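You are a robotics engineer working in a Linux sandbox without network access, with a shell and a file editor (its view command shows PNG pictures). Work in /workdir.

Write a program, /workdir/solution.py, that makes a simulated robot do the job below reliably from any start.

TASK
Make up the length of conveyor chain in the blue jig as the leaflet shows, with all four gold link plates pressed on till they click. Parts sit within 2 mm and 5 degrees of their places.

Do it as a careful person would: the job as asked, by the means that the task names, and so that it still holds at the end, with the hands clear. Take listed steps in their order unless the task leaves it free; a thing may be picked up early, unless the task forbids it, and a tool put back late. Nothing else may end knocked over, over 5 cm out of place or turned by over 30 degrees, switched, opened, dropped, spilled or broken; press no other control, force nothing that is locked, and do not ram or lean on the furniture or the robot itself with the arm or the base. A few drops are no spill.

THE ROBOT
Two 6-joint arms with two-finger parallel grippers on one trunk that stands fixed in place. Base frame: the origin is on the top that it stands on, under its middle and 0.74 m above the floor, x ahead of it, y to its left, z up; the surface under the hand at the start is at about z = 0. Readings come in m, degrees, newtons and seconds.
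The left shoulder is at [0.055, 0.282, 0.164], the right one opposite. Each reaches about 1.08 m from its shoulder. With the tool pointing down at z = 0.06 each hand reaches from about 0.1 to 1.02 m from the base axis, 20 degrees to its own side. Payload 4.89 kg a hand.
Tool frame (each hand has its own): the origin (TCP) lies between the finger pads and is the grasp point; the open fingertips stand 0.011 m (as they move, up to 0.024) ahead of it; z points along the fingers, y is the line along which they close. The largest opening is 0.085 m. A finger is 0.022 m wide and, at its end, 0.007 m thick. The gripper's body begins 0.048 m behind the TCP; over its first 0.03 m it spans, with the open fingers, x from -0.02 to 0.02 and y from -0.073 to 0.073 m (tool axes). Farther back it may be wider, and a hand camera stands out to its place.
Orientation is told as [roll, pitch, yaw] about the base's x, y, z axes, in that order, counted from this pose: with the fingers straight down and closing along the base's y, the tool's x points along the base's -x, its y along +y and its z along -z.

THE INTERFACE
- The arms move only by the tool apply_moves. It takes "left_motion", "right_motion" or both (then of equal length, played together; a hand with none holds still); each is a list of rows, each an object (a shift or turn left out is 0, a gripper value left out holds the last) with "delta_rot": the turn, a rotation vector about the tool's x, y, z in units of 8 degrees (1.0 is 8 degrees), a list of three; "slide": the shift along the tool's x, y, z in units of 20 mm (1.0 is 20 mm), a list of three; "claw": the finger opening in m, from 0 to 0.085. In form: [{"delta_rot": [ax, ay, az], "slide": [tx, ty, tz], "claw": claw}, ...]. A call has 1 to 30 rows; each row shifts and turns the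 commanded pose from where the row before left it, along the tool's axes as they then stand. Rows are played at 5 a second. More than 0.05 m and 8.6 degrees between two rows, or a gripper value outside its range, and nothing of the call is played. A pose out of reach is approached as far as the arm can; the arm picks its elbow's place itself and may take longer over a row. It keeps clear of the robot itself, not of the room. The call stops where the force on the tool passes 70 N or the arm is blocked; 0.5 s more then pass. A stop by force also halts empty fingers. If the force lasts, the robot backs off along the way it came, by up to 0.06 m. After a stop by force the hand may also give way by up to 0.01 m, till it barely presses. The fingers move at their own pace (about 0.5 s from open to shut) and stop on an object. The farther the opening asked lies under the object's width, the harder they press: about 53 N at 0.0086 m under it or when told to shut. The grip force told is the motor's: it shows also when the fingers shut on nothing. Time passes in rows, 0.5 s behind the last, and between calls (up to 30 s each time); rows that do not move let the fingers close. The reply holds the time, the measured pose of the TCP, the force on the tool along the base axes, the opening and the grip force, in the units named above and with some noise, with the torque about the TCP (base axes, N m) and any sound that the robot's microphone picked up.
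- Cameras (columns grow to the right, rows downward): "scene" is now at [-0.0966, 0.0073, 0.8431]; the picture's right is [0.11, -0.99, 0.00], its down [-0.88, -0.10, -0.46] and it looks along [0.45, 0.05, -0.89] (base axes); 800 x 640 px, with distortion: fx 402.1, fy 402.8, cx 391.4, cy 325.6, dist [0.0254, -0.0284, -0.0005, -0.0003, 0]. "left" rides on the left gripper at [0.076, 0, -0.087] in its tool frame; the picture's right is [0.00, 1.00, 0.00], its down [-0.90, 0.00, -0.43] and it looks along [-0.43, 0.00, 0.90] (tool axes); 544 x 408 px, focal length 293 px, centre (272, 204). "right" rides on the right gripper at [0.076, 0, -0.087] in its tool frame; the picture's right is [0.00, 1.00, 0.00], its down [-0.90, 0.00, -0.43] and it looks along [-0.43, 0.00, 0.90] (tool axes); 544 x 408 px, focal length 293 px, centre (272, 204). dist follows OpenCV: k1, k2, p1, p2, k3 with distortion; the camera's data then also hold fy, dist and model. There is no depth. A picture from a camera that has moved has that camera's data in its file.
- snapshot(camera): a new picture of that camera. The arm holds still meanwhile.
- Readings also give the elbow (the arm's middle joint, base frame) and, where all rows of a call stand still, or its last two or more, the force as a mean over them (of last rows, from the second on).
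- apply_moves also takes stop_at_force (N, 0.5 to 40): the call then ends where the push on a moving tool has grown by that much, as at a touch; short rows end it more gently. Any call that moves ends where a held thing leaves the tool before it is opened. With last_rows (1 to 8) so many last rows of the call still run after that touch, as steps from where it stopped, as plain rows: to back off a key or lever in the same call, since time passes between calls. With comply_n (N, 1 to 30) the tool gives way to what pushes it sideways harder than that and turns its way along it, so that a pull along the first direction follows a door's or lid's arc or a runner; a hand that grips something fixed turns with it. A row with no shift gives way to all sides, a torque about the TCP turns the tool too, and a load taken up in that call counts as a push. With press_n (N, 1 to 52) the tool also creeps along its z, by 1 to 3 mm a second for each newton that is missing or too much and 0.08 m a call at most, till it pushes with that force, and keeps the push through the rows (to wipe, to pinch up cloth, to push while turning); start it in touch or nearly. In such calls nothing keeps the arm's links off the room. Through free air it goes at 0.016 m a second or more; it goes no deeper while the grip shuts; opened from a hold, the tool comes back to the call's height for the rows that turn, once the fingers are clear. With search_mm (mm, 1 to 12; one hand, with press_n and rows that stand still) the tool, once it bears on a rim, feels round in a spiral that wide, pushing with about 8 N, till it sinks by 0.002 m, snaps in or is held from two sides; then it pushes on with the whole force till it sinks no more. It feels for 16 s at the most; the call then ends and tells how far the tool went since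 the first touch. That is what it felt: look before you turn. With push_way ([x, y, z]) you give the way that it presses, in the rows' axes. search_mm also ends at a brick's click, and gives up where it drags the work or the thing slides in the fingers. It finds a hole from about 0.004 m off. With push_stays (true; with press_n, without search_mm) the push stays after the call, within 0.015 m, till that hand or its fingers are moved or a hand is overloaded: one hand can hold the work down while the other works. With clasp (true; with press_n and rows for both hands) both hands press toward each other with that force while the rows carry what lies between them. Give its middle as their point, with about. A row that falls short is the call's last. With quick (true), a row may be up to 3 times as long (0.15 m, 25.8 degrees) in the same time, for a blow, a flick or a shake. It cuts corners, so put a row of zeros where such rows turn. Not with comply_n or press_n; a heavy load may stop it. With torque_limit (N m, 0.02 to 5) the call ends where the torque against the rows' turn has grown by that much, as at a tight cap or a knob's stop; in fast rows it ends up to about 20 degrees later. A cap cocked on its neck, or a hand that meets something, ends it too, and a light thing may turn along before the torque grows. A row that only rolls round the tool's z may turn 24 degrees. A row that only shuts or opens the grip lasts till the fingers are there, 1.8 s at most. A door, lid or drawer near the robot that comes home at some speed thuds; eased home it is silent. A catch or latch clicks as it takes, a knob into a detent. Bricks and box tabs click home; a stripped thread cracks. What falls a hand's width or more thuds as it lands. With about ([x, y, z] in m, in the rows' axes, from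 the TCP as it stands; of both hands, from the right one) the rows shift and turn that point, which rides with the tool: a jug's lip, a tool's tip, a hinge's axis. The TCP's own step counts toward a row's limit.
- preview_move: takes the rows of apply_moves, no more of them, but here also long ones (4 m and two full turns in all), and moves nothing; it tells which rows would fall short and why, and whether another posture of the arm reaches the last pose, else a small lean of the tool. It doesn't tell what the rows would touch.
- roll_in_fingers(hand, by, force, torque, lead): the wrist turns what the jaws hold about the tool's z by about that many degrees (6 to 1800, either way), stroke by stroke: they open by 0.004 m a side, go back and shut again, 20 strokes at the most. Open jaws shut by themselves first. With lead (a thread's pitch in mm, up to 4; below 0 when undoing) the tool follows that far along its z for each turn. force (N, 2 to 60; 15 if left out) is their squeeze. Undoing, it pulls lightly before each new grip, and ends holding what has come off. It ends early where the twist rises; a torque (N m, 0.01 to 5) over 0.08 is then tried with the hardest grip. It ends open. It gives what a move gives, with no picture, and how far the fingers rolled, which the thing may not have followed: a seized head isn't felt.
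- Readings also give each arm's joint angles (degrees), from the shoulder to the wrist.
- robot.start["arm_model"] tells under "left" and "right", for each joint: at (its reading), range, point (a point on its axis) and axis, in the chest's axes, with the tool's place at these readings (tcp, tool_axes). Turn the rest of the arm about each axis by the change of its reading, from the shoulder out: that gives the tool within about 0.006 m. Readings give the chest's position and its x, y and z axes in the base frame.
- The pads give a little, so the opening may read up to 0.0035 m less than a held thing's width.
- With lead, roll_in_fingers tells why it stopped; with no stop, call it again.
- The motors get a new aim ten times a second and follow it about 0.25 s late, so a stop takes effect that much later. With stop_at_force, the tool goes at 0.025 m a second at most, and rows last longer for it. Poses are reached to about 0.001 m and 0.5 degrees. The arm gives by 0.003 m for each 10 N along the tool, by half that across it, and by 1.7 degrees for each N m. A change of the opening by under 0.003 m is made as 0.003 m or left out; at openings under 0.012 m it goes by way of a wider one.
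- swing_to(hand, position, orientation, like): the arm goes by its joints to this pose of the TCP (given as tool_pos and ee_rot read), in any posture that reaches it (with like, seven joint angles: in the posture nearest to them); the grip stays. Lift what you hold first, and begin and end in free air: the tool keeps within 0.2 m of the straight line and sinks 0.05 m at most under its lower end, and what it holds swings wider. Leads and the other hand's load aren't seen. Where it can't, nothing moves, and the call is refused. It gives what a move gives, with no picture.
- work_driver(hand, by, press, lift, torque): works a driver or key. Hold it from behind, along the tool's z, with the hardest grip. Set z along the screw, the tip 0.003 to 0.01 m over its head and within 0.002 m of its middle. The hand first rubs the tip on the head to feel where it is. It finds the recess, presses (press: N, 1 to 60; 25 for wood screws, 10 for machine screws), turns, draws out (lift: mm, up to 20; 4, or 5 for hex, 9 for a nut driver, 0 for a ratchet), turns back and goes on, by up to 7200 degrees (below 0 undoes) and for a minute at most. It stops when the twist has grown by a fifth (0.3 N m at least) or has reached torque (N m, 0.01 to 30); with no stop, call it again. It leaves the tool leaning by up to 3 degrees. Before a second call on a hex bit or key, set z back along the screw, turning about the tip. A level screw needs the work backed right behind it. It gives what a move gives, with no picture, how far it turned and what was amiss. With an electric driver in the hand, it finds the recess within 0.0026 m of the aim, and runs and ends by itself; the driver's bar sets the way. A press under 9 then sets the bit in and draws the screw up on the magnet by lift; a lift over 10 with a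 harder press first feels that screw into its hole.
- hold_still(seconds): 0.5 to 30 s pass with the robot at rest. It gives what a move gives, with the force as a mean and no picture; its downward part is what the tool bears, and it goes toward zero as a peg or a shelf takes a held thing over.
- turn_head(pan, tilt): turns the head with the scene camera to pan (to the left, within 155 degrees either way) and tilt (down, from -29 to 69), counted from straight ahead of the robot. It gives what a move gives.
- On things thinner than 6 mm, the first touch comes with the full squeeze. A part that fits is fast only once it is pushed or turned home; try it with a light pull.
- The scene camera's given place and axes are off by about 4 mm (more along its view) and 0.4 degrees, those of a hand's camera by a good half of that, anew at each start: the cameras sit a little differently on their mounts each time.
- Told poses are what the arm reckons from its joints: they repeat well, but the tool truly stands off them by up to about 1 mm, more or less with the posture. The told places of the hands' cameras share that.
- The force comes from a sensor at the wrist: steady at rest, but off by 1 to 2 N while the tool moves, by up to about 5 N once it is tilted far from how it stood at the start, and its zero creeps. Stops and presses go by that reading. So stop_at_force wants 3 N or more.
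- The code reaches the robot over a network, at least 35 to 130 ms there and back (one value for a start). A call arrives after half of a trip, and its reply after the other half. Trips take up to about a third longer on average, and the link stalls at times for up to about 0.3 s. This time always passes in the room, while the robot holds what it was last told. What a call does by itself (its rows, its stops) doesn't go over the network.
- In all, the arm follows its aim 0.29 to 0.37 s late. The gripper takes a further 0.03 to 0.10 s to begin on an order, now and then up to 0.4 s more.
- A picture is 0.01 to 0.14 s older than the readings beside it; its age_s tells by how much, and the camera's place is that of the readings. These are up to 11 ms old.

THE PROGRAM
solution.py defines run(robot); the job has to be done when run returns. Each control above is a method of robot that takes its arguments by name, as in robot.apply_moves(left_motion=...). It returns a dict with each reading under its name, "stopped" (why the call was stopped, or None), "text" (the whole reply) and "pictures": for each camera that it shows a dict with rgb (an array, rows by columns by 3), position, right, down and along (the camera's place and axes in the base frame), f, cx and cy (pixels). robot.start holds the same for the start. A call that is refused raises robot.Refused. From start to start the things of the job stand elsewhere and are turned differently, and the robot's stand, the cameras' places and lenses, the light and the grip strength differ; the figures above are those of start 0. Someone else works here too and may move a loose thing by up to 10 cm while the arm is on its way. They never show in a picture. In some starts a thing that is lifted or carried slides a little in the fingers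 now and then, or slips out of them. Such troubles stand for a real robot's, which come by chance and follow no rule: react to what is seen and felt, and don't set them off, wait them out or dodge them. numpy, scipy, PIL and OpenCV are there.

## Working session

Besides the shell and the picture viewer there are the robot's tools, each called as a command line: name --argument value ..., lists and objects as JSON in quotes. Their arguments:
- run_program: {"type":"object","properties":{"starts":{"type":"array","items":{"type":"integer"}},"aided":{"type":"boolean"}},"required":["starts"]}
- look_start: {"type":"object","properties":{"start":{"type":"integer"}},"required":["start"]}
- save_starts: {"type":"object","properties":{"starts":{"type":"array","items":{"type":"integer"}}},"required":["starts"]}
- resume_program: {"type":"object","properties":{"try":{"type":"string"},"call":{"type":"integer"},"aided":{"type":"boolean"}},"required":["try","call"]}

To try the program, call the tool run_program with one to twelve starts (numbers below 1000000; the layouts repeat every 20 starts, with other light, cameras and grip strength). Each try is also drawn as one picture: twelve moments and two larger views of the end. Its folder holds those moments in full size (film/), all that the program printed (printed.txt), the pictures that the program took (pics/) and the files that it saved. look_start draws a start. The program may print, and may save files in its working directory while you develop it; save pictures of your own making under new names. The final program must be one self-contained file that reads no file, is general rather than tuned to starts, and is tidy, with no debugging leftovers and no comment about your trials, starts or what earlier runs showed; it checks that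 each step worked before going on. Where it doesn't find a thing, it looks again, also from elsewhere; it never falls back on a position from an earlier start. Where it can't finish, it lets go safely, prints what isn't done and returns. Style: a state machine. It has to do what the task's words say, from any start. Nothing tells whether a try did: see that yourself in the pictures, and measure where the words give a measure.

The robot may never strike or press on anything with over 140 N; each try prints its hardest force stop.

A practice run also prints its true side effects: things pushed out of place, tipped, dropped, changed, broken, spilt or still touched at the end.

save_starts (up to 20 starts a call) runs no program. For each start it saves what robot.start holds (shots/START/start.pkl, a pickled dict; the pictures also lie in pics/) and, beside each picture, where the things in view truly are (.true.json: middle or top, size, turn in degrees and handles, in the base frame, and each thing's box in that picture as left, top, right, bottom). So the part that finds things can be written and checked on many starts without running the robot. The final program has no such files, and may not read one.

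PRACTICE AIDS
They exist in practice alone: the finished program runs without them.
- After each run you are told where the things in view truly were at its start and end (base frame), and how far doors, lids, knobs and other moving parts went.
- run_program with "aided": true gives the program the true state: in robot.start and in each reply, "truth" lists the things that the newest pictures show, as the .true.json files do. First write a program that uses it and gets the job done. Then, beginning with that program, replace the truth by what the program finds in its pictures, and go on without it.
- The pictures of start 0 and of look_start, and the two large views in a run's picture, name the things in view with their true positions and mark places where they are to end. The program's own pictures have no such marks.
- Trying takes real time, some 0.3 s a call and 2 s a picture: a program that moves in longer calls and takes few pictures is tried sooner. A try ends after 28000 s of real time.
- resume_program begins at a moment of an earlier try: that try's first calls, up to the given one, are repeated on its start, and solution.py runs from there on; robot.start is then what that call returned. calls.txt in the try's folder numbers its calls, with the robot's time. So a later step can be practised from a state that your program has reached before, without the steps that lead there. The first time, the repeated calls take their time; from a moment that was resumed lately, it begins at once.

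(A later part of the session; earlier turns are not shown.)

```bash
cd /workdir; cat src/45_cell.py src/50_grips.py src/60_measure.py
```

```text
ARM_MARGIN = 0.010
ABOVE_PARTS = 0.06
LEEWAY = np.array([(1, 1), (1, -1), (-1, -1), (-1, 1)]) * 2.5 * MM


class Cell:
    """Both arms and what stands round them; plans and makes the moves through free air."""
    PARKING = (150, 165, 110)

    def __init__(self, robot):
        self.arms = [Arm(robot, "right"), Arm(robot, "left")]
        self.solids = []

    def other(self, arm):
        return self.arms[1 - self.arms.index(arm)]

    def gap_to_solids(self, spheres):
        return min((((spheres[:, :3] @ planes[:, :3].T - planes[:, 3]).max(1) - spheres[:, 3]).min()
                    for planes in self.solids), default=np.inf)

    def clearance(self, arm, pose, other_body):
        """The least gap between the arm at this pose and anything else; below zero won't do."""
        body = arm.body(pose)
        if body is None or abs(arm.roll(pose)) > ROLL_LIMIT:
            return -1.0
        return min(gap_between(body, MAST), gap_between(body, other_body) - ARM_MARGIN,
                   gap_between(body[-len(GRIPPER):], body[:SHOULDER_BEADS]), self.gap_to_solids(body))

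    def room_for(self, arm, poses):
        """The clearance at these poses and the parking pan of the other arm that gives it."""
        other, best = self.other(arm), (-1.0, None)
        for pan in sorted(self.PARKING, key=lambda pan: pan != other.pan):
            other_body = other.body(other.parked(pan))
            gap = min(min(self.clearance(arm, pose, other_body) for pose in poses), AMPLE)
            if gap > best[0] + 0.002:
                best = gap, pan
            if gap == AMPLE:
                break
        return best

    def crowding(self, arm, poses):
        """A cost that grows as the room at these poses runs out; infinite where there is none."""
        gap = self.room_for(arm, poses)[0]
        return np.inf if gap < 0 else 5 * (1 - gap / AMPLE) ** 3

    def effort(self, arm, poses):
        """A cost for going to these poses, which favours room, the arm in use and a small turn."""
        turn = abs(arm.roll(poses[0]) - arm.roll(arm.aim))
        return self.crowding(arm, poses) + 0.6 * (arm.pan is not None) + turn / 600 + (arm.roll(poses[0]) / 250) ** 4

    def spheres(self):
        """The whole robot as it stands, a little enlarged."""
        return np.vstack([MAST] + [arm.body(arm.pose, check=False) for arm in self.arms]) + (0, 0, 0, 0.01)

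    def routes(self, arm, goal):
        """Courses to the goal: those that keep clear, shortest first, then the one that comes nearest to it."""
        other = self.other(arm)
        other_body = other.body(other.aim, check=False)
        (heading0, out0, z0), (heading1, out1, z1) = arm.polar(arm.aim)[:3], arm.polar(goal)[:3]
        levels = sorted({max(z, min(z0, z1)) for z in (0, 0.2, 0.33)} | {max(z0, z1)})
        plans = [[]] + [[(heading0, out0, max(z, z0)), (heading1, out1, max(z, z1))] for z in levels]
        for z in levels:
            for out in (0.28, 0.36, 0.46):
                plans.append([((heading0 + heading1) / 2, out, z)])
                plans.append([(heading0, out, max(z, z0)), (heading1, out, max(z, z1))])
            plans += [[(heading0, out1, z)], [(heading1, out0, z)]]
            plans += [[tuple(arm.polar(tool_pose((0.3, y, z)))[:3])] for y in (-0.15, 0.0, 0.15)]
        ends = min(max(self.clearance(arm, arm.aim, other_body), 0), self.clearance(arm, goal, other_body))
        low = min(arm.lowest(arm.aim), arm.lowest(goal), ABOVE_PARTS) - 0.004
        wanted, best = min(AMPLE, 0.8 * ends), (-0.01, None)
        for poses in sorted((arm.course(arm.aim, goal, plan) for plan in plans), key=len):
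            if min(map(arm.lowest, poses)) > low:
                gap = min(self.clearance(arm, pose, other_body) for pose in poses)
                if gap >= wanted:
                    yield poses
                elif gap > best[0]:
                    best = gap, poses
        if best[1] is not None:
            yield best[1]

    def follow(self, arm, goal, then=(), **options):
        """Take the first route that the robot agrees to, with leeway for `then`; False where there is none."""
        sways = [shifted(pose, *sway) for last in then for pose in (goal, last) for sway in LEEWAY]
        for poses in islice(self.routes(arm, goal), 4):
            if arm.can_follow([*poses[::-len(poses) // 20][::-1], *sways]):
                arm.pan = None
                arm.go(*poses, **options)
                return True
        return False

    def park(self, arm, pan=PARKING[0]):
        if arm.pan != pan:
            if not self.follow(arm, arm.parked(pan), within=0.008):
                arm.pan = None
                arm.go(shifted(arm.aim, dz=0.04), within=0.008)
                raise Setback(f"there is no free way for the {arm.hand} arm")
            arm.pan = pan

    def park_both(self):
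        for arm in sorted(self.arms, key=lambda arm: arm.pan is not None):
            self.park(arm)

    def travel(self, arm, goal, then=(), **options):
        """Bring the hand to the goal, with the other arm parked so as to leave room for `then` too.
        Returns False, with this arm unmoved, where there is no room."""
        gap, pan = self.room_for(arm, [goal, *then])
        if gap < 0:
            return False
        self.park(self.other(arm), pan)
        return self.follow(arm, goal, then, **options)

# ---------------------------------------------------------------------------------- grips and seats

HOVER = 0.085
CARRY = 0.064


@dataclass(eq=False)
class Grip:
    """A way to hold a part: the tool's pose in the part's frame, and the width between the pads."""
    hold: np.ndarray
    width: float
    cost: float

    def finger_points(self, part, play):
        """Points that fill the room which the fingers need to close on the part from `play` wider."""
        ends = [(x, y, 0) for x in np.linspace(-0.011, 0.011, 6) for y in np.linspace(0.001, 0.007 + play / 2, 4)]
        flanks = [(x, y, -back) for x in (-0.011, 0, 0.011) for y in (0.002, 0.008, 0.013 + play / 2)
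                  for back in (0.008, 0.016, 0.024, 0.032)]
        finger = np.array(ends + flanks) + (0, self.width / 2, fingertip_reach(self.width))
        return carry(part @ self.hold, np.vstack([finger, finger * (1, -1, 1)]))

    def lowest_knuckle(self, part):
        """How low the gripper comes, not counting its fingers."""
        body = GRIPPER[:-len(FINGERS)]
        return (carry(part @ self.hold, body[:, :3])[:, 2] - body[:, 3]).min()

    def admits(self, shape):
        """Whether the rest of the part keeps out of the way of the pads and of the knuckles behind them."""
        x, y, z = carry(inverse(self.hold), shape.sharp[:, :3]).T
        back = fingertip_reach(self.width) - z
        on_pads = (np.abs(x) < 0.011) & (back > 0) & (np.abs(y) > self.width / 2 + 0.0015)
        return not (on_pads | (np.abs(x) < 0.022) & (back > 0.042)).any()

    def repeats(self, part, grasp):
        """Whether the fingertips would come to much the same places as at that pose of the tool."""
        own, tip = part @ self.hold, (0, 0, fingertip_reach(self.width))
        return near(carry(own, tip), carry(grasp, tip), 0.009) and abs(own[:3, 1] @ grasp[:3, 1]) > 0.94


def grips(turn, width, point, depth, leans=(0,), cost=0.0, corner=False):
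    """Grips (all mm) that close across the part or, with turn 90, along it. The part's `point` lies
    `depth` behind the fingertips' middle, or behind their lower corner, and the tool leans about
    the closing line."""
    back = frame((0, 0, depth * MM - fingertip_reach(width * MM)))
    return [Grip(frame(np.multiply(point, MM), (0, lean, turn)) @ tool_pose((-0.011 * corner * np.sign(lean), 0, 0), flip) @ back,
                 width * MM, cost + abs(lean) / 30) for lean in leans for flip in (0, 180)]


LEANS = (-20, 20, -35, 35)
BY_THE_PINS = grips(90, 41.3, (0, 0, 30), 10) + grips(90, 41.3, (0, 0, 30), 10, LEANS, 2)
PLACING_GRIPS = {"carrier link": BY_THE_PINS, "pin link": BY_THE_PINS,
                 "roller link": grips(0, 23, (0, 0, 26), 23.5) + grips(0, 23, (0, 0, 26), 8, (0, *LEANS), 2),
                 "link plate": grips(0, 23, (0, 0, 2), 1.7)}
PRESSING_HOLD = frame((0, 0, PLATE_THICK + fingertip_reach(0.012))) @ FINGERS_DOWN

ALL_ROUND, FROM_THE_PINS, FROM_ABOVE = range(-180, 180, 8), range(-112, 113, 8), range(-63, 64, 9)
UPRIGHT_OR_ASLANT = [lean for lean in FROM_ABOVE if not 0 < abs(lean) < 27]
TURNING_PIN_LINKS = [*grips(90, 41.3, (0, 0, 20), 5, FROM_THE_PINS), *grips(90, 41.3, (0, 0, 20), -1, FROM_THE_PINS),
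                     *grips(90, 56.75, (0, 0, 2), 4, ALL_ROUND),
                     *(grip for x in (-15.875, 15.875) for grip in grips(0, 9.5, (x, 0, 26), 6, FROM_THE_PINS))]
BY_THE_FACES = [replace(grip, hold=frame((0, 0, ROLLER_HEIGHT / 2), (90, 0, 0)) @ grip.hold)
                for grip in grips(0, ROLLER_HEIGHT / MM, (0, 0, 0), 3, ALL_ROUND)]
TURNING_GRIPS = {
    "carrier link": TURNING_PIN_LINKS, "pin link": TURNING_PIN_LINKS,
    "roller link": [*(grip for z in (2.25, 26.3) for grip in grips(90, 56.75, (0, 0, z), 4, ALL_ROUND)),
                    *(grip for x in (-15.875, 0, 15.875) for grip in grips(0, 25, (x, 0, 26), 6, FROM_ABOVE)), *BY_THE_FACES],
    "link plate": [*(grip for turn, width in ((90, 56.75), (70, 54.8), (110, 54.8)) for grip in grips(turn, width, (0, 0, 0.3), 0)),
                   *grips(90, 56.75, (0, 0, 2), 4, range(-88, 89, 8)),
                   *(grip for x in (-15.875, 0, 15.875) for grip in grips(0, 25, (x, 0, 0.3), 0, UPRIGHT_OR_ASLANT, corner=True))]}


def resting(kind, up):
    """The pose in which a part rests on a level top when this direction of its own points up."""
    pose = np.eye(4)
    pose[:3, :3] = Rotation.align_vectors([UP], [up])[0].as_matrix()
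    points = carry(pose, TUMBLED_SHAPES[kind].sharp[:, :3])
    return shifted(pose, *-(points.min(0) + points.max(0))[:2] / 2, -points[:, 2].min())


ON_ITS_SIDE = (0, 0.977, -0.215)
TUMBLES = {"carrier link": [ON_ITS_SIDE, (0.974, -0.073, -0.215), (-0.974, -0.073, -0.215), (0, -0.55, -0.835), (0, 0, -1)],
           "pin link": [ON_ITS_SIDE, (0, 0, -1)], "roller link": [(0, 1, 0)], "link plate": []}


@dataclass(eq=False)
class Seat:
    """Where one part belongs in the jig; `trodden` lists the poses in which that part has been found."""
    kind: str
    number: int
    pitches: int
    z: float
    filled: bool = False
    setbacks: int = 0
    trodden: list = field(default_factory=list)

    def __str__(self):
        return f"{self.kind} {self.number}"

    def pose(self, jig):
        return jig @ frame((self.pitches * PITCH, 0, self.z))

    def poses(self, jig):
        """The seat's pose either way round, except for a carrier link, whose fork has one way."""
        return [self.pose(jig)] + [self.pose(jig) @ HALF_TURN] * (self.kind != "carrier link")

    def holds(self, part, jig):
        """Whether a part at this pose is in the seat; a link plate may still wait to be pressed on."""
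        limits = (1.8, 1.8, 6, 10, 10, 4) if self.kind == "link plate" else (1.8, 1.8, 1.8, 4, 4, 4)
        return any((np.abs(untwist(inverse(pose) @ part)) < limits).all() for pose in self.poses(jig))


def seats_in_order():
    layers = (("carrier link", (-3, 1), JIG_TOP), ("pin link", (-1, 3), JIG_TOP),
              ("roller link", (-4, -2, 0, 2, 4), JIG_TOP + PLATE_THICK),
              ("link plate", (-3, -1, 1, 3), JIG_TOP + PLATE_THICK + ROLLER_HEIGHT))
    return [Seat(kind, number, pitches, z) for kind, places, z in layers for number, pitches in enumerate(places, 1)]

# ---------------------------------------------------------------------------------- measuring

CLEAR, SURE, FAIR = 0.72, 0.62, 0.52


def best_of(fits):
    return max(fits, key=lambda fit: fit.score, default=Fit(np.eye(4), 0.0, 0))


def jolts(steps, sizes):
    """Small changes of pose: each of the six steps (mm and degrees) by itself, at these sizes either way."""
    return [twist(sign * size * step) for step in np.diag(steps) if step.any() for size in sizes for sign in (-1, 1)]


def shaken(fit, refit, shakes):
    """Shake a fit out of a false match, for as long as fitting anew from close by improves it."""
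    while True:
        better = best_of([fit, *(refit(fit.pose @ shake) for shake in shakes)])
        if better.score < fit.score + 0.02:
            return better
        fit = better


def find_jig(table):
    return best_of(table.view.fit(JIG, guess, (10, 10, 0.5, 0.2, 0.2, 3)) for guess in table.jig_guesses())


def sight_jig(view, guess):
    """The jig's pose in one close view, for a camera whose mount is known only roughly."""
    def refit(pose):
        return view.fit(JIG, pose, (5, 5, 5, 2, 2, 2))

    starts = [guess @ twist((0, 0, dz, 0, 0, turn)) for dz in (0, -3, 3) for turn in (0, -1, 1)]
    fit = best_of(refit(pose) for start in starts for pose in sweep([view], JIG, [start], 0.02, 1))
    return shaken(fit, refit, jolts((2, 0, 0, 0, 0, 0), (1, 2, 3)) + jolts((0, 2, 3, 1.5, 1, 1), (1,)))


def agree(sightings, mount, jig):
    """The camera's mount and the jig's pose that suit all sightings (view, fit) best, and the pixels
    by which these still differ."""
    level = frame((*jig[:2, 3], 0), (0, 0, yaw_of(jig)))
    points = [view.outline(JIG, fit.pose)[0] for view, fit in sightings]
    pixels = [view.project(carry(fit.pose, own)) for (view, fit), own in zip(sightings, points)]

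    def misfit(step):
        misses = [0.15 * step / (3, 3, 3, 0.4, 0.4, 0.4, 50, 50, 1, 0.2, 0.2, 10)]
        for (view, _), own, seen in zip(sightings, points, pixels):
            view.pose = view.tool @ mount @ twist(step[:6])
            misses.append((view.project(carry(level @ twist(step[6:]), own)) - seen).ravel() / len(own) ** 0.5)
        return np.concatenate(misses)

    step = least_squares(misfit, np.zeros(12), diff_step=1e-4, x_scale=1.0).x
    return mount @ twist(step[:6]), level @ twist(step[6:]), np.linalg.norm(misfit(step)) / len(sightings) ** 0.5


def calibrate(cell, arm, jig):
    """Look at the jig from all round, and solve for its pose and for where the camera truly sits."""
    stations = [jig @ frame((along, 0, HOVER), (0, lean, 90 + turn)) @ FINGERS_DOWN
                for along, turn, lean in ((0, 0, 0), (0, 0, -30), (0.1, 90, 0), (-0.1, -90, 0), (0, 180, 0))]
    sightings = []
    for station in sorted(stations, key=lambda pose: -arm.inward * arm.roll(pose)):
        if cell.travel(arm, station, claw=0.085):
            view = arm.look()
            sightings.append((view, sight_jig(view, jig)))
    for _ in range(3):
        least = max(SURE, best_of(fit for _, fit in sightings).score - 0.11)
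        clear = [(view, fit) for view, fit in sightings if fit.score > least]
        if len(clear) < 3:
            raise Setback(f"the {arm.hand} camera did not get a clear sight of the jig")
        mount, jig, discord = agree(clear, arm.mount, jig)
        print("calib", arm.hand, untwist(inverse(arm.mount) @ mount), jig[:3, 3] / MM, f"{yaw_of(jig):.2f} {discord:.2f}", np.array([fit.score for _, fit in sightings]))  # DBG
        for view, _ in sightings:
            view.pose = view.tool @ mount
        sightings = [(view, view.fit(JIG, jig, (2, 2, 2, 1, 1, 1))) for view, _ in sightings]
    for view, fit in sightings:  # DBG
        dbg("jig", view, JIG, fit, jig)  # DBG
    if discord > 1:
        raise Setback(f"the {arm.hand} camera's sights of the jig do not agree")
    arm.mount, arm.jig = mount, jig


LYING_FLAT = (3, 3, 0.5, 0.2, 0.2, 6)
LYING_ANYHOW = (8, 8, 8, 15, 15, 15)


def shape_of(kind, pose):
    return (SHAPES if tilt_of(pose) < 20 else TUMBLED_SHAPES)[kind]


def facing(kind, pose, way=UP):
    """Of the poses in which a part looks the same, the one with its top most nearly this way."""
    if kind in THICKNESS and pose[:3, 2] @ way < 0:
        pose = pose @ frame((0, 0, THICKNESS[kind]), (180, 0, 0))
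    return pose @ HALF_TURN if kind != "carrier link" and pose[2, 1] < -0.1 else pose


def weighed(view, kind, fit, floor):
    """The fit, marked down as far as the part would be out of sight. It is void where it would be
    sunk in the table or would be a carrier link without its fork."""
    shape, eye = shape_of(kind, fit.pose), carry(inverse(fit.pose), view.eye)
    exposed = fit.count / max(np.sum(~shape.hides(shape.edges(eye)[0], eye)), 1)
    sunk = carry(fit.pose, TUMBLED_SHAPES[kind].sharp[:, :3])[:, 2].min() < floor - 0.004
    forkless = kind == "carrier link" and view.judge(shape_of("pin link", fit.pose), fit.pose).score > fit.score + 0.17
    return Fit(fit.pose, 0.0 if sunk or forkless else fit.score * min(exposed / 0.7, 1.0), fit.count)


def find_flat(view, kind, lead, floor):
    """The best fit of a part that stands upright on the table, or of a link plate on its rest."""
    turns = range(0, 360 if kind == "carrier link" else 180, 6)
    levels = (REST_TOP, 0) if kind == "link plate" else (0,)
    guesses = [frame((*lead.spot, floor + level), (0, 0, turn)) for level in levels for turn in turns]
    return best_of(weighed(view, kind, view.fit(SHAPES[kind], guess, LYING_FLAT), floor)
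                   for guess in sweep([view], SHAPES[kind], guesses, lead.radius, 6))


def borne_out(views, kind, guess, floor):
    """Fit one pose to all views; the view that likes it least gives the score."""
    guess = facing(kind, guess)
    pose = views[0].fit(shape_of(kind, guess), guess, LYING_ANYHOW, reaches=(6, 4, 3, 2, 1.5), also=views[1:]).pose
    fits = (view.fit(shape_of(kind, pose), pose, (0.3, 0.3, 0.1, 0.1, 0.1, 0.1), reaches=(1.5,)) for view in views)
    worst = min((weighed(view, kind, fit, floor) for view, fit in zip(views, fits)), key=lambda fit: fit.score)
    off_colour = kind == "link plate" and min(view.gold_share(carry(pose, SHAPES[kind].sharp[:, :3])) for view in views) < 0.6
    return Fit(facing(kind, pose), 0.0 if off_colour else worst.score, worst.count)


def tumbled_guesses(views, kind, lead, floor, levels):
    """Batches of poses in which a part may lie: first at rest on the table, then in any attitude
    with its lowest point near one of the levels."""
    def likely(some_views, ups, level, step):
        guesses = [frame((*lead.spot, floor + level), (0, 0, turn)) @ rest
                   for rest in [resting(kind, up) for up in ups] for turn in range(0, 360, step)]
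        return sweep(some_views, TUMBLED_SHAPES[kind], guesses, lead.radius, 16, 2 * MM)

    yield likely(views, [UP, *TUMBLES[kind]], 0, 5)
    rolls = range(0, {"carrier link": 331, "pin link": 181}.get(kind, 91), 30)
    for level in levels:
        for some_views in (views, views[:1], views[1:]):
            yield likely(some_views, [frame(rpy=(roll, pitch, 0))[2, :3] for roll in rolls for pitch in (0, -24, 24, -55, 55)], level, 12)


def find_anyhow(views, kind, lead, floor, levels, hunches):
    """The best fit of a part that lies near the lead in any way at all."""
    def refit(pose):
        return borne_out(views, kind, pose, floor)

    best, tried = best_of([]), []
    for guesses in chain(([hunch] for hunch in hunches), tumbled_guesses(views, kind, lead, floor, levels)):
        fit = best_of(map(refit, guesses))
        if fit.score > 0.38 and not any(alike(fit.pose, pose, 0.002, 4) for pose in tried):
            tried.append(fit.pose)
            fit = shaken(fit, refit, jolts((5, 5, 5, 8, 8, 8), (1, 2)))
        best = best_of([best, fit])
        if best.score > CLEAR:
            break
    return best


def find_in_hand(view, kind, grip, held):
    """How a part sits in the fingers; it may have slid or swung between the pads."""
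    pads = view.tool @ frame((0, 0, fingertip_reach(grip.width) - 0.008))
    shape, slack = SHAPES[kind], (2, 0.5, 2, 0.5, 4, 2)
    fit = view.fit(shape, view.tool @ held, slack, pads)
    if fit.score < 0.7:
        slides = [pads @ twist((dx, 0, dz, 0, swing, 0)) @ inverse(pads) @ view.tool @ held
                  for dx, dz, swing in product((-6, -3, 0, 3, 6), (-3, 0, 3, 6, 9), (-16, -8, 0, 8, 16))]
        rough = sorted((view.fit(shape, guess, slack, pads, (4,)) for guess in slides), key=lambda fit: -fit.score)
        fit = best_of([fit] + [view.fit(shape, guess.pose, slack, pads) for guess in rough[:6]])
    return fit
```

```bash
cd /workdir; cat src/65_plans.py; sed -n 1,200p src/70_job.py
```

```text
# ---------------------------------------------------------------------------------- planning a pick

SWING_HEIGHT = 0.14
PLACING_PLAY, TURNING_PLAY = 0.008, 0.011
LINK_MARGIN = 0.045
DETOUR = 20
UNHINDERED = 0.2


@dataclass(eq=False)
class Plan:
    """Which arm takes a part by which grip; `landing` is where it is set down, if not in the jig."""
    cost: float
    arm: Arm
    grip: Grip
    landing: np.ndarray = None

    @property
    def opening(self):
        """The opening that lets the fingers pass the part."""
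        return self.grip.width + (PLACING_PLAY if self.landing is None else TURNING_PLAY)


def way_up(grasp):
    """The steepest way that keeps a part midway between the fingers, per unit of height."""
    way = UP - grasp[2, 1] * grasp[:3, 1]
    return way / max(way[2], 0.3)


def over(arm, grasp):
    """The pose from which a part is looked at for the last time and the fingers go down."""
    rise = max(0.06 if tilt_of(grasp) < 160 else 0.035, HOVER - grasp[2, 3], ABOVE_PARTS - arm.lowest(grasp))
    return shifted(grasp, *rise * way_up(grasp))


def headroom(arm, pose, clutter):
    """The gap that the arm, but for its fingers, keeps from the table and from what lies on it."""
    body = arm.body(pose, check=False)[SHOULDER_BEADS:-len(FINGERS)]
    body[:len(FINGERS) - len(GRIPPER), 3] += LINK_MARGIN
    return min((body[:, 2] - body[:, 3]).min(), gap_between(body, clutter))


def landings(cell, arm, start, hold, rest, spots, clutter):
    """The poses on the free spots in which a held part can be set down, nearest first."""
    poses = [frame((*spot, arm.jig[2, 3]), (0, 0, turn)) @ rest for spot in spots for turn in range(0, 360, 45)]
    for pose in sorted(poses, key=lambda pose: np.linalg.norm(untwist(inverse(start) @ pose @ hold) * (1, 1, 1, 3, 3, 3))):
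        tool = pose @ hold
        if headroom(arm, tool, clutter) > 0.004 and cell.crowding(arm, [tool, at_height(tool, SWING_HEIGHT)]) < UNHINDERED:
            yield pose


@dataclass(eq=False)
class Planner:
    """The ways to take one part as it lies, leaving out the grasps that have failed before."""
    cell: Cell
    table: TableMap
    assembly: Group
    jig: np.ndarray
    seat: Seat
    part: np.ndarray
    wrong_way_up: bool
    fumbles: list

    def __post_init__(self):
        self.kind, self.up = self.seat.kind, self.part[2, :3]
        self.clutter = self.table.clutter(self.part[:2, 3])
        self.prospects = {}

    def plans(self):
        """Straight to the seat, or else a step toward that, or else just out into the open."""
        steady = max([UP, *TUMBLES[self.kind]], key=lambda up: up @ self.up)
        detours = [(2 * DETOUR, resting(self.kind, steady)), (3 * DETOUR, resting(self.kind, self.up))]
        return chain(self.placing(), islice(self.turning(self.steps() + detours), 16))

    def steps(self):
        """The rests (cost, pose) that are a step forward: upright or, where one swing won't do for that,
        on its side. A link plate that lies flat the wrong way up is swung past the upright, to tip over."""
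        if self.wrong_way_up:
            flat = self.part[2, 3] < 0.004 and tilt_of(self.part) < 5
            return [((140 - tilt) / 6, resting(self.kind, frame(rpy=(0, tilt, turn))[:3, 2]))
                    for tilt in range(106, 137, 5) for turn in range(0, 360, 90) if flat]
        sides = [side for side in TUMBLES[self.kind][:1] if side @ self.up < 0.8]
        return [(0, resting(self.kind, UP))] + [(DETOUR, resting(self.kind, side)) for side in sides]

    def leads_on(self, landing):
        """Whether this landing is a new one, from which a step forward is easily made."""
        if any(alike(landing, pose, 0.06, 30) for pose in self.seat.trodden):
            return False
        key = landing.tobytes()
        if key not in self.prospects:
            after = replace(self, part=landing, fumbles=[])
            self.prospects[key] = any(after.turning(after.steps(), [(0, UNHINDERED)]))
        return self.prospects[key]

    def usable(self, grip, play):
        """Whether the fingers get past the table, the jig and what is in it."""
        if any(grip.repeats(self.part, grasp) for grasp in self.fumbles):
            return False
        points = carry(inverse(self.jig), grip.finger_points(self.part, play))
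        return (points[:, 2] - np.maximum(self.assembly.heights(points), 0)).min() > -0.0015

    def placing(self):
        """Ways to take an upright part straight to its seat."""
        plans = []
        for grip, arm in product(PLACING_GRIPS[self.kind], self.cell.arms):
            grasp = self.part @ grip.hold
            if tilt_of(self.part) < 35 and not self.wrong_way_up and self.usable(grip, PLACING_PLAY):
                cost = grip.cost + self.cell.effort(arm, [over(arm, grasp), grasp, shifted(grasp, dz=CARRY)])
                cost += min(self.cell.crowding(arm, [pose @ grip.hold]) for pose in self.seat.poses(arm.jig))
                plans.append(Plan(cost + 3 * (headroom(arm, grasp, self.clutter) < 0.002), arm, grip))
        return sorted((plan for plan in plans if plan.cost < np.inf), key=lambda plan: plan.cost)

    def swings(self, rests):
        """The grips that suit both the part as it lies and one of the rests, as (cost, grip, rest)."""
        part, floor = self.part, self.jig[2, 3]
        for grip in TURNING_GRIPS[self.kind]:
            if (grip.lowest_knuckle(part) > floor + 0.004 and tilt_of(part @ grip.hold) > 110
                    and grip.admits(TUMBLED_SHAPES[self.kind]) and self.usable(grip, TURNING_PLAY)):
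                pinch = max(floor + 0.002 - grip.finger_points(part, TURNING_PLAY)[:, 2].min(), 0)
                for cost, rest in rests:
                    lean = 180 - min(tilt_of(part @ grip.hold), tilt_of(rest @ grip.hold))
                    drop = max(-grip.finger_points(rest, TURNING_PLAY)[:, 2].min(), 0)
                    if lean < 78 and grip.lowest_knuckle(rest) > 0.004 and drop < (0.012 if self.kind == "link plate" else 0.002):
                        yield cost + lean / 20 + 0.5 * (grip.width > 0.05) + 200 * (drop + pinch), grip, rest

    def turning(self, rests, crowdings=((0, 2), (2, np.inf))):
        """Ways to take the part and set it down in the open in one of the rests: the hand leans one
        way to take it and the other way to set it down."""
        swings, spots = sorted(self.swings(rests), key=lambda swing: swing[0]), self.table.free_spots
        for (least, most), (cost, grip, rest), arm in product(crowdings, swings, self.cell.arms):
            grasp = self.part @ grip.hold
            if headroom(arm, grasp, self.clutter) > 0.004 and least <= self.cell.crowding(arm, [over(arm, grasp), grasp]) < most:
                for landing in landings(self.cell, arm, grasp, grip.hold, rest, spots, self.clutter):
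                    if cost < DETOUR or self.leads_on(landing):
                        yield Plan(cost, arm, grip, landing)
                        break

# ---------------------------------------------------------------------------------- the job

SETBACKS_PER_PART = 14
TRIES_PER_GRIP = 3
PRESS_LIMIT = 50
WIDE_OPEN = 0.085
FULL_SQUEEZE = 0.02
WIDE_SEARCH = 0.08
SCAN_SPOTS = ((0.25, -0.35), (0.5, -0.3), (0.3, 0.0), (0.5, 0.3), (0.25, 0.35))


class Job:
    """The state machine: each state is a method that returns the next state, or None at the end.
    A state that meets trouble raises a Setback, which leads to `recover`."""

    def __init__(self, robot):
        self.robot = robot
        self.cell = Cell(robot)
        self.seats = seats_in_order()
        self.seat = self.seats[0]
        self.arm = self.cell.arms[0]
        self.jig = self.table = self.table_before = None
        self.scanned = self.wrong_way_up = False
        self.leads, self.hunches, self.last_seen, self.misses, self.eyes, self.fumbles = [], [], [], [], [], []
        self.lead = self.sight = self.part = self.plan = self.held = self.goal = self.let_go_at = self.came_from = None
        self.tries = 0

    def run(self):
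        state = self.rise
        while state:
            if state.__name__ in ("locate", "survey"):  # DBG
                print(f"[{self.arm.reply['time']}] {state.__name__} {self.seat}")  # DBG
            try:
                state = state()
            except (Setback, self.robot.Refused) as trouble:
                self.note(trouble)
                beyond = self.seat.setbacks - SETBACKS_PER_PART
                state = self.recover if beyond < 3 else self.let_go if beyond == 3 else None
        missing = [str(seat) for seat in self.seats if not seat.filled]
        print("Not done: " + ", ".join(missing) if missing else "The chain is made up, with all four plates clicked on.")

    # helpers

    @property
    def floor(self):
        """The table's height as the arm in use reckons it."""
        return self.arm.jig[2, 3]

    @property
    def spent(self):
        return self.seat.setbacks >= SETBACKS_PER_PART

    @property
    def assembly(self):
        """The jig with the parts that are in it."""
        return Group([(JIG, np.eye(4))] + [(SHAPES[seat.kind], seat.pose(np.eye(4))) for seat in self.seats if seat.filled])

    def holding(self):
        return self.held is not None and self.arm.squeeze > 10 and self.arm.opening > 0.004

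    def by_the_jig(self, spot, reach):
        return (np.abs(carry(inverse(self.arm.jig), (*spot, 0))[:2]) < np.add((0.16, 0.03), reach)).all()

    def note(self, trouble):
        print(f"{self.seat}: {trouble}")
        self.seat.setbacks += 1

    def miss(self, why, weight=0.5):
        """A setback that counts against the lead in hand."""
        self.misses.append((self.lead.spot, weight))
        return Setback(why)

    def hover(self, spot, height, arms):
        """Bring one of these hands over the spot, by preference to a side that it has not looked from."""
        options = []
        for arm, turn, lean in product(arms, range(-135, 136, 45), (0, -15, 15, -30, 30)):
            pose = tool_pose((*spot, 0.015), arm.heading(spot) + turn, lean) @ frame((-0.025, 0, 0.015 - height))
            stale = sum(near((pose @ arm.mount)[:3, 3], eye, 0.09) for eye in self.eyes)
            options.append((abs(lean) / 30 + 2 * stale + self.cell.effort(arm, [pose]), arm, pose))
        for _, self.arm, pose in sorted(options, key=lambda option: option[0])[:12]:
            if self.cell.travel(self.arm, pose, claw=WIDE_OPEN):
                return True
        return False

    def look_at_lead(self, arms):
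        if not self.hover(self.lead.spot, 0.11, arms):
            raise self.miss("no hand has room to look there")
        view = self.arm.look([(self.assembly, self.arm.jig)])
        self.eyes.append(view.eye)
        return view

    def go_over_seat(self, hold):
        """Bring the hand over the seat, whichever way round has room, for this pose of it on the part."""
        arm, seat = self.arm, self.seat
        for self.goal in sorted(seat.poses(arm.jig), key=lambda pose: self.cell.effort(arm, [pose @ hold])):
            if self.cell.travel(arm, shifted(self.goal @ hold, dz=CARRY - seat.z), [self.goal @ hold]):
                return
        raise Setback("the hand has no room over the jig")

    def jig_in(self, view, part):
        """The jig's pose as this view shows it round the seat, with the part in front of it."""
        jig, around = self.arm.jig, frame(self.seat.pose(self.arm.jig)[:3, 3])
        view.screens.append((SHAPES[self.seat.kind], part))
        fit = view.fit(self.assembly, jig, (1.5, 1.5, 0.7, 0.3, 0.3, 0.3), around, (3, 2, 1.5, 1.5))
        dbg("seat", view, self.assembly, fit)  # DBG
        print("  seat off", untwist(inverse(self.goal) @ fit.pose @ inverse(jig) @ self.goal))  # DBG
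        view.screens.pop()
        return fit.pose if fit.score > FAIR else jig

    def clear_off(self):
        self.arm.go(at_height(self.arm.aim, max(self.arm.aim[2, 3], HOVER + 0.012)), pace=0.02)

    # getting ready

    def rise(self):
        for self.arm in self.cell.arms:
            self.arm.go(at_height(self.arm.aim, max(self.arm.aim[2, 3], 0.34)), within=0.008)
        return self.survey

    def survey(self):
        """See with the scene camera where things lie; a part that was let go is looked for first."""
        self.robot.turn_head(pan=0, tilt=66)
        self.cell.park_both()
        self.table = TableMap(View(self.robot.snapshot(camera="scene")["pictures"]["scene"]), self.cell.spheres())
        self.cell.solids, self.scanned = self.table.solids(), False
        if self.jig is None:
            fit = find_jig(self.table)
            if fit.score < SURE:
                return self.scan
            self.jig = fit.pose
        self.leads, self.hunches = self.table.leads(self.jig), list(self.last_seen)
        if self.let_go_at is not None:
            self.hunches += [Lead(spot, self.seat.kind, np.linalg.norm(spot - self.let_go_at) * 9 - 2.5, 0.045)
                             for spot in self.table.newcomers(self.table_before, self.assembly, self.jig)]
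            self.hunches.append(Lead(self.let_go_at, self.seat.kind, -1.5, WIDE_SEARCH))
        print([(l.kind[:3], *np.round(l.spot * 1000).astype(int).tolist(), l.doubt) for l in self.leads + self.hunches])  # DBG
        return self.calibrate

    def scan(self):
        """Look over the table with the hand cameras, for what the scene camera has not shown."""
        self.scanned = True
        tables = [TableMap(self.arm.look(), self.cell.spheres())
                  for spot in SCAN_SPOTS if self.hover(np.array(spot), 0.33, self.cell.arms)]
        if self.jig is None:
            fit = best_of(find_jig(table) for table in tables)
            if fit.score < FAIR:
                raise Setback("the jig is not to be seen")
            self.jig = fit.pose
            return self.survey
        self.hunches += [Lead(lead.spot, lead.kind, lead.doubt + 1) for table in tables for lead in table.leads(self.jig)
                         if self.cell.gap_to_solids(np.array([(*lead.spot, 0.02, 0.04)])) > 0]
        self.hunches += [Lead(carry(self.jig, (x, 0.014, 0))[:2], self.seat.kind, 1.5, WIDE_SEARCH) for x in (-0.13, 0, 0.13)]
        print([(l.kind[:3], *np.round(l.spot * 1000).astype(int).tolist(), l.doubt) for l in self.leads + self.hunches])  # DBG
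        return self.choose

    def calibrate(self):
        for self.arm in self.cell.arms[::-1]:
            if self.arm.jig is None:
                calibrate(self.cell, self.arm, self.jig)
        return self.choose

    # finding a part and taking it

    def choose(self):
        self.seat = next((seat for seat in self.seats if not seat.filled), self.seats[-1])
        if self.seat.filled:
            return self.finish
        kind, home = self.seat.kind, self.seat.pose(self.jig)[:2, 3]

        def doubt(lead):
            missed = sum(weight for spot, weight in self.misses if near(spot, lead.spot, 0.03))
            return lead.doubt + (lead.kind != kind) + missed + np.linalg.norm(lead.spot - home)

        leads = [lead for lead in self.leads + self.hunches if SHAPES[lead.kind].colour == SHAPES[kind].colour]
        self.lead = min(leads, key=doubt, default=None)
        if not self.scanned and (self.lead is None or doubt(self.lead) > 2):
            return self.scan
        if self.lead is None:
            raise Setback("no such part is to be seen")
        return self.locate

    def locate(self):
        self.sight = self.look_at_lead(self.cell.arms)
        fit = find_flat(self.sight, self.seat.kind, self.lead, self.floor)
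        dbg("locate", self.sight, SHAPES[self.seat.kind], fit)  # DBG
        self.part = fit.pose
        return self.approach if fit.score > CLEAR and not self.by_the_jig(self.part[:2, 3], 0.035) else self.search

    def search(self):
        """Look from a second side, for a part that may have tumbled or come to rest on something.
        Where top and bottom look alike, it is taken to have toppled away from where it came from."""
        arm, kind, lead = self.arm, self.seat.kind, self.lead
        views = [self.sight, self.look_at_lead([arm])]
        seats = [seat for seat in self.seats if seat.kind == kind and not seat.filled]
        hunches = [seat.pose(arm.jig) for seat in seats if near(seat.pose(arm.jig)[:2, 3], lead.spot, lead.radius)] + [self.part]
        levels = (0, 0.016, 0.032, 0.046) if self.by_the_jig(lead.spot, lead.radius) else (0, 0.016)
        fit = find_anyhow(views, kind, lead, self.floor, levels, hunches)
        dump(self, views, hunches, len(levels) > 2, fit)  # DBG
        for view in views:  # DBG
```

```bash
cd /workdir; sed -n 200,420p src/70_job.py; cat dev/build.sh dev/drop.sh dev/dbg.py dev/m_drop.py
```

```text
        for view in views:  # DBG
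            dbg("search", view, shape_of(kind, fit.pose), fit)  # DBG
        if fit.score < FAIR:
            raise self.miss("it does not lie where it seemed to", 1)
        away = 0 * UP if self.came_from is None else unit((carry(fit.pose, 0.014 * UP) - self.came_from) * (1, 1, 0))
        self.part = facing(kind, fit.pose, UP + 0.7 * away)
        for seat in seats:
            if seat.holds(self.part, arm.jig) and not self.wrong_way_up:
                self.seat = seat
                return self.return_to_plate if kind == "link plate" else self.tick_off
        return self.approach

    def approach(self):
        kind, spot = self.seat.kind, self.part[:2, 3]
        self.leads = [lead for lead in self.leads if lead is not self.lead and not near(lead.spot, spot, 0.025)]
        self.lead = Lead(spot, kind)
        self.last_seen = [self.lead]
        self.seat.trodden.append(self.part)
        planner = Planner(self.cell, self.table, self.assembly, self.arm.jig, self.seat, self.part, self.wrong_way_up, self.fumbles)
        for self.plan in planner.plans():
            self.arm, grasp = self.plan.arm, self.part @ self.plan.grip.hold
            if self.cell.travel(self.arm, over(self.arm, grasp), [grasp], claw=WIDE_OPEN):
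                break
        else:
            self.fumbles = []
            raise self.miss("no hand has room to take it")
        self.fumbles.append(grasp)
        print(f"  grip {self.plan.cost:.1f}", self.arm.hand, round(self.plan.grip.width, 4), round(180 - tilt_of(grasp)), None if self.plan.landing is None else (self.plan.landing[:3, 3], round(tilt_of(self.plan.landing)), round(180 - tilt_of(self.plan.landing @ self.plan.grip.hold))))  # DBG
        view, shape = self.arm.look([(self.assembly, self.arm.jig)]), shape_of(kind, self.part)
        slack = LYING_FLAT if tilt_of(self.part) < 1.5 else (3, 3, 0.5, 0.7, 0.7, 3)
        fit = best_of(view.fit(shape, guess, slack) for guess in [self.part, *sweep([view], shape, [self.part], 0.006, 2)])
        dbg("approach", view, shape, fit, self.part)  # DBG
        if fit.score < FAIR:
            raise self.miss("it is no longer where it was")
        self.part = fit.pose
        return self.pick

    def pick(self):
        arm, grip, kind = self.arm, self.plan.grip, self.seat.kind
        grasp = self.part @ grip.hold
        start, way = arm.aim[2, 3] - grasp[2, 3], way_up(grasp)
        arm.grip(self.plan.opening)
        if arm.lower(grasp, (start - 0.008, start - 0.016, 0.004), way=way):
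            raise self.miss("the fingers met something on the way down")
        last, pace = (-0.002, 0.001) if kind == "link plate" else (0, 0.002)
        for _ in range(2):
            arm.lower(grasp, [last], pace, touch=4, way=way)
            if arm.pose[2, 3] < grasp[2, 3] + 0.003:
                break
        else:
            raise self.miss("the fingers stopped short of it")
        arm.grip(max(grip.width - FULL_SQUEEZE, 0))
        print("  gripped", arm.opening, arm.squeeze, untwist(inverse(grasp) @ arm.pose))  # DBG
        if abs(arm.opening + 0.001 - grip.width) > 0.004:
            raise self.miss("the fingers did not get hold of it")
        self.held, self.let_go_at, self.tries = inverse(grip.hold), None, 0
        self.table_before, self.came_from = self.table, self.part[:3, 3]
        self.hunches, self.last_seen, self.eyes, self.fumbles = [], [], [], []
        lowest = carry(self.part, TUMBLED_SHAPES[kind].sharp[:, :3])[:, 2].min()
        lift = max(CARRY - lowest, 0.02, 0 if self.plan.landing is None else SWING_HEIGHT - grasp[2, 3])
        arm.go(shifted(arm.aim, dz=lift), pace=0.02)
        return self.bring if self.plan.landing is None else self.set_down

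    def set_down(self):
        arm, landing = self.arm, self.plan.landing
        tool = landing @ inverse(self.held)
        if not self.cell.travel(arm, at_height(tool, SWING_HEIGHT), [tool]):
            raise Setback("there is no room to set it down")
        arm.go(shifted(tool, dz=0.045))
        if not arm.lower(tool, [0.012]):
            arm.lower(tool, [-0.012], pace=0.002, touch=4)
        print("  landed", untwist(inverse(tool) @ arm.pose), arm.force)  # DBG
        self.held, self.let_go_at, self.came_from = None, landing[:2, 3], carry(landing, -0.1 * UP)
        self.wrong_way_up &= tilt_of(landing) < 90
        arm.grip(self.plan.opening)
        arm.go(at_height(arm.aim, 0.12), pace=0.02)
        self.lead = Lead(landing[:2, 3], self.seat.kind)
        self.note("set down, to be taken anew")
        return self.finish if self.spent else self.locate

    # putting it in its seat

    def bring(self):
        self.go_over_seat(inverse(self.held))
        return self.align

    def align(self):
        """Measure the part in the fingers and the jig under it in one picture."""
        view = self.arm.look()
        fit = find_in_hand(view, self.seat.kind, self.plan.grip, self.held)
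        dbg("held", view, SHAPES[self.seat.kind], fit, view.tool @ self.held)  # DBG
        if fit.score < FAIR:
            raise Setback("it is not to be made out in the fingers")
        self.held = inverse(view.tool) @ fit.pose
        self.goal = self.jig_in(view, fit.pose) @ inverse(self.arm.jig) @ self.goal
        return self.insert

    def insert(self):
        arm, seat = self.arm, self.seat
        home, arm.clicked = self.goal @ inverse(self.held), False
        pocket = seat.z == JIG_TOP
        mouth, near_enough = (0.007, 0.002) if pocket else (JIG_TOP + PIN_HEIGHT - seat.z, 0.003)
        arm.go(shifted(home, dz=CARRY - seat.z))
        if arm.lower(home, (mouth + 0.009, mouth + 0.006, mouth + 0.003)):
            raise Setback("it met something on the way down")
        off = untwist(inverse(self.goal) @ arm.pose @ self.held)  # DBG
        arm.sink(home[2, 3] - 0.002, touch=10)
        print("  mouth", off[[0, 1, 3, 4, 5]], "down", untwist(inverse(self.goal) @ arm.pose @ self.held)[:3], arm.force)  # DBG
        if arm.pose[2, 3] - home[2, 3] > near_enough and not arm.clicked:
            arm.search()
            arm.sink(home[2, 3] - 0.003, touch=6)
            print("  search", untwist(inverse(self.goal) @ arm.pose @ self.held), arm.force)  # DBG
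        seat.filled = seat.kind == "link plate" and arm.clicked
        if not seat.filled and (arm.pose[2, 3] - home[2, 3] > near_enough or not self.holding()):
            raise Setback("it did not go in")
        self.held, self.let_go_at = None, self.goal[:2, 3]
        arm.grip(self.plan.opening)
        if seat.kind == "link plate" and not seat.filled:
            arm.go(shifted(arm.aim, dz=0.014))
            return self.press
        self.clear_off()
        return self.tick_off if seat.filled else self.check

    def check(self):
        arm, seat = self.arm, self.seat
        arm.grip(WIDE_OPEN)
        view = arm.look()
        jig = self.jig_in(view, self.goal)
        view.screens.append((self.assembly, jig))
        fit = view.fit(SHAPES[seat.kind], seat.pose(jig), (1, 1, 1, 1, 1, 2))
        dbg("placed", view, SHAPES[seat.kind], fit, seat.pose(jig))  # DBG
        if fit.score < FAIR or not seat.holds(fit.pose, jig):
            raise Setback("it does not sit right")
        return self.tick_off

    def return_to_plate(self):
        self.go_over_seat(PRESSING_HOLD)
        self.arm.clicked = False
        return self.press

    def press(self):
        """Push the plate home with the fingertips, which pass on either side of the pins. A plate clicks
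        on only one way up, and its faces look alike: one that stays silent is to be turned over."""
        arm, seat = self.arm, self.seat
        top = max((self.goal @ PRESSING_HOLD @ turn for turn in (np.eye(4), HALF_TURN)),
                  key=lambda pose: pose[:3, 0] @ arm.aim[:3, 0])
        arm.go(at_height(top, arm.aim[2, 3]), claw=0.012)
        arm.lower(top, (0.009, 0.006, -0.004), pace=0.002)
        print("  touched", untwist(inverse(top) @ arm.pose), arm.force)  # DBG
        while not arm.clicked and arm.force[2] < PRESS_LIMIT and top[2, 3] - arm.aim[2, 3] < 0.028:
            if arm.move(shifted(arm.aim, dz=-0.003 if arm.force[2] < 35 else -0.002), pace=0.002):
                break
        print("  pressed", [int(arm.clicked)], untwist(inverse(top) @ arm.pose), arm.force, arm.opening, (arm.pose[2, 3] - arm.aim[2, 3]) / MM)  # DBG
        seat.filled, self.wrong_way_up = arm.clicked, not arm.clicked
        arm.move(shifted(top, dz=0.003))
        arm.grip(0.018)
        self.clear_off()
        if seat.filled:
            return self.tick_off
        self.note("it has not clicked")
        self.part = self.goal
        return self.finish if self.spent else self.approach

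    def tick_off(self):
        self.seat.filled, self.let_go_at = True, None
        self.hunches, self.last_seen, self.misses, self.eyes = [], [], [], []
        return self.choose

    # troubles and endings

    def recover(self):
        """Get the hand into free air, then carry on from wherever things stand."""
        arm = self.arm
        arm.play([{}])
        if self.holding():
            arm.go(shifted(arm.aim, dz=max(CARRY - (arm.aim @ self.held)[2, 3], 0)), pace=0.01)
            self.tries += 1
            return self.bring if self.plan.landing is None and self.tries < TRIES_PER_GRIP and not self.spent else self.put_aside
        if self.held is not None:
            self.held, self.let_go_at = None, arm.pose[:2, 3]
            print("LOST at", arm.pose[:3, 3] / MM, arm.reply["time"])  # DBG
        if arm.aim[2, 3] < HOVER + 0.01:
            arm.grip(min(arm.opening + 0.008 * (arm.squeeze > 10), WIDE_OPEN))
            self.clear_off()
        if self.seat.filled:
            self.let_go_at = None
        return self.finish if self.spent else self.survey

    def put_aside(self):
        """Choose a free spot for the part in the fingers; each further try takes another."""
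        arm, here = self.arm, self.lead.spot
        rest = resting(self.seat.kind, UP if self.plan.landing is None else self.plan.landing[2, :3])
        spots = [spot for spot in self.table.free_spots if self.plan.landing is None or not near(spot, self.plan.landing[:2, 3], 0.05)]
        self.plan.landing = next(landings(self.cell, arm, arm.aim, inverse(self.held), rest, spots, self.table.clutter(here)),
                                 frame((*here, self.floor)) @ rest)
        return self.set_down

    def let_go(self):
        """The last resort: put whatever is held down on what lies under it, and draw back."""
        if self.holding():
            self.arm.move(at_height(self.arm.aim, 0.0), pace=0.005, stop_at_force=4)
            self.held = None
            self.arm.grip(self.plan.opening)
        self.clear_off()
        return None

    def finish(self):
        self.cell.park_both()
        return None


def run(robot):
    import contextlib  # DBG
    with open("log.txt", "w") as log, contextlib.redirect_stdout(log):  # DBG
        Job(robot).run()  # DBG
    print("".join(l[:100].rstrip() + "\n" for l in open("log.txt") if not l.startswith(("  ", "[", "calib")))[-600:]); return  # DBG
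    Job(robot).run()
#!/bin/bash
# usage: build.sh [extra files...]
cd /workdir; cat $(ls src/*.py | sort) "$@" > solution.py; python -m py_compile solution.py && wc -l solution.py
#!/bin/bash
echo -e "\nSEED, RATE, OVER_JIG = $1, $2, $3" > /workdir/dev/params.py
/workdir/dev/build.sh dev/dbg.py dev/params.py dev/m_drop.py


np.set_printoptions(precision=2, suppress=True, linewidth=200)
DBG_N = [0]


def dbg(tag, view, shape, fit, ref=None):
    DBG_N[0] += 1
    print(f"  #{DBG_N[0]} {tag} score {fit.score:.2f} n {fit.count} at", fit.pose[:3, 3] / MM, f"yaw {yaw_of(fit.pose):.1f} tilt {tilt_of(fit.pose):.1f}",
          "" if ref is None else untwist(inverse(ref) @ fit.pose))
    im = view.image[..., ::-1]
    im = cv2.resize(np.clip(im * 130 / np.percentile(im, 70), 0, 255).astype(np.uint8), None, fx=2, fy=2, interpolation=cv2.INTER_CUBIC)
    P, T = view.outline(shape, fit.pose)
    c = view.size / 2
    if len(P):
        px, n, o, s = view.edges_near(fit.pose, P, T, 1.5)
        c = (px.min(0) + px.max(0)) / 2
        for u, a, b in zip(px, o, s):
            cv2.circle(im, tuple(np.round((u + .5) * 2 - .5).astype(int)), 1, (0, 255, 0) if abs(a) < .75 and b > 1.2 * view.faint else (0, 0, 255), -1)
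    if isinstance(shape, Shape) and shape is not JIG and fit.score > 0.5:
        x, y = ((np.clip(c, 100, view.size - 100) - 100) * 2).astype(int)
        im = im[y:y + 400, x:x + 400]
    else:
        im = cv2.resize(im, (533, 400), interpolation=cv2.INTER_AREA)
    im = np.ascontiguousarray(im[::-1, ::-1])
    cv2.putText(im, f"{DBG_N[0]} {tag} {fit.score:.2f}", (5, 18), 0, 0.6, (0, 255, 255), 2)
    cv2.imwrite(f"d{DBG_N[0]:03d}_{tag}.jpg", im)


def dump(job, views, hunches, by_the_jig, fit):
    import pickle
    truth = job.robot.snapshot(camera=job.arm.hand).get("truth") if "truth" in job.robot.start else None
    pickle.dump(dict(views=[(dict(v.picture), v.pose, v.tool) for v in views], jig=job.arm.jig, kind=job.seat.kind, hunches=hunches,
                     filled=[s.filled for s in job.seats], lead=(job.lead.spot, job.lead.radius), by=by_the_jig, truth=truth,
                     fit=(fit.pose, fit.score), let_go=job.let_go_at), open(f"s{DBG_N[0] + 1:03d}.pkl", "wb"))
    if truth:
        mid = carry(fit.pose, np.mean([f(TUMBLED_SHAPES[job.seat.kind].sharp[:, :3], 0) for f in (np.min, np.max)], 0))
        print("  truth", [(t["centre"], t["yaw"], t["tilt"]) for t in truth if t["name"] == job.seat.kind and near(t["centre"][:2], job.lead.spot, job.lead.radius + .03)], "fit mid", mid / MM)

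class DropJob(Job):
    def __init__(self, robot):
        super().__init__(robot)
        self.rng = np.random.default_rng(int(abs(sum(robot.start["left_tool_pos"]) + robot.start["pictures"]["scene"]["f"]) * 1e4) + SEED)
        self.dropped = set()

    def bring(self):
        key = (self.seat.kind, self.seat.number)
        if key in self.dropped or self.rng.random() > RATE:
            self.dropped.add(key)
            return super().bring()
        self.dropped.add(key)
        r, arm = self.rng, self.arm
        for _ in range(20):
            if r.random() < OVER_JIG:
                part = arm.jig @ frame((r.uniform(-.19, .19), r.uniform(-.05, .08), CARRY - .002), (0, 0, r.uniform(0, 360)))
            else:
                spots = self.table.free_spots
                part = frame((*spots[r.integers(len(spots))], .08), (0, 0, r.uniform(0, 360))) @ frame(rpy=(r.choice([-1, 1]) * r.uniform(35, 65), r.uniform(-20, 20), 0))
            tool = part @ inverse(self.held)
            if arm.lowest(tool) > .058 and self.cell.crowding(arm, [tool]) < .1 and self.cell.travel(arm, tool):
                break
        print("  DROP", self.seat, (inverse(arm.jig) @ part)[:3, 3] / MM, round(tilt_of(part)))
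        arm.grip(.085)
        raise Setback("test drop")


def run(robot):
    import contextlib
    with open("log.txt", "w") as log, contextlib.redirect_stdout(log):
        DropJob(robot).run()
    print("".join(l[:80].rstrip() + "\n" for l in open("log.txt") if not l.startswith(("  ", "[", "calib", "LOST")) and "test drop" not in l)[-900:])
```

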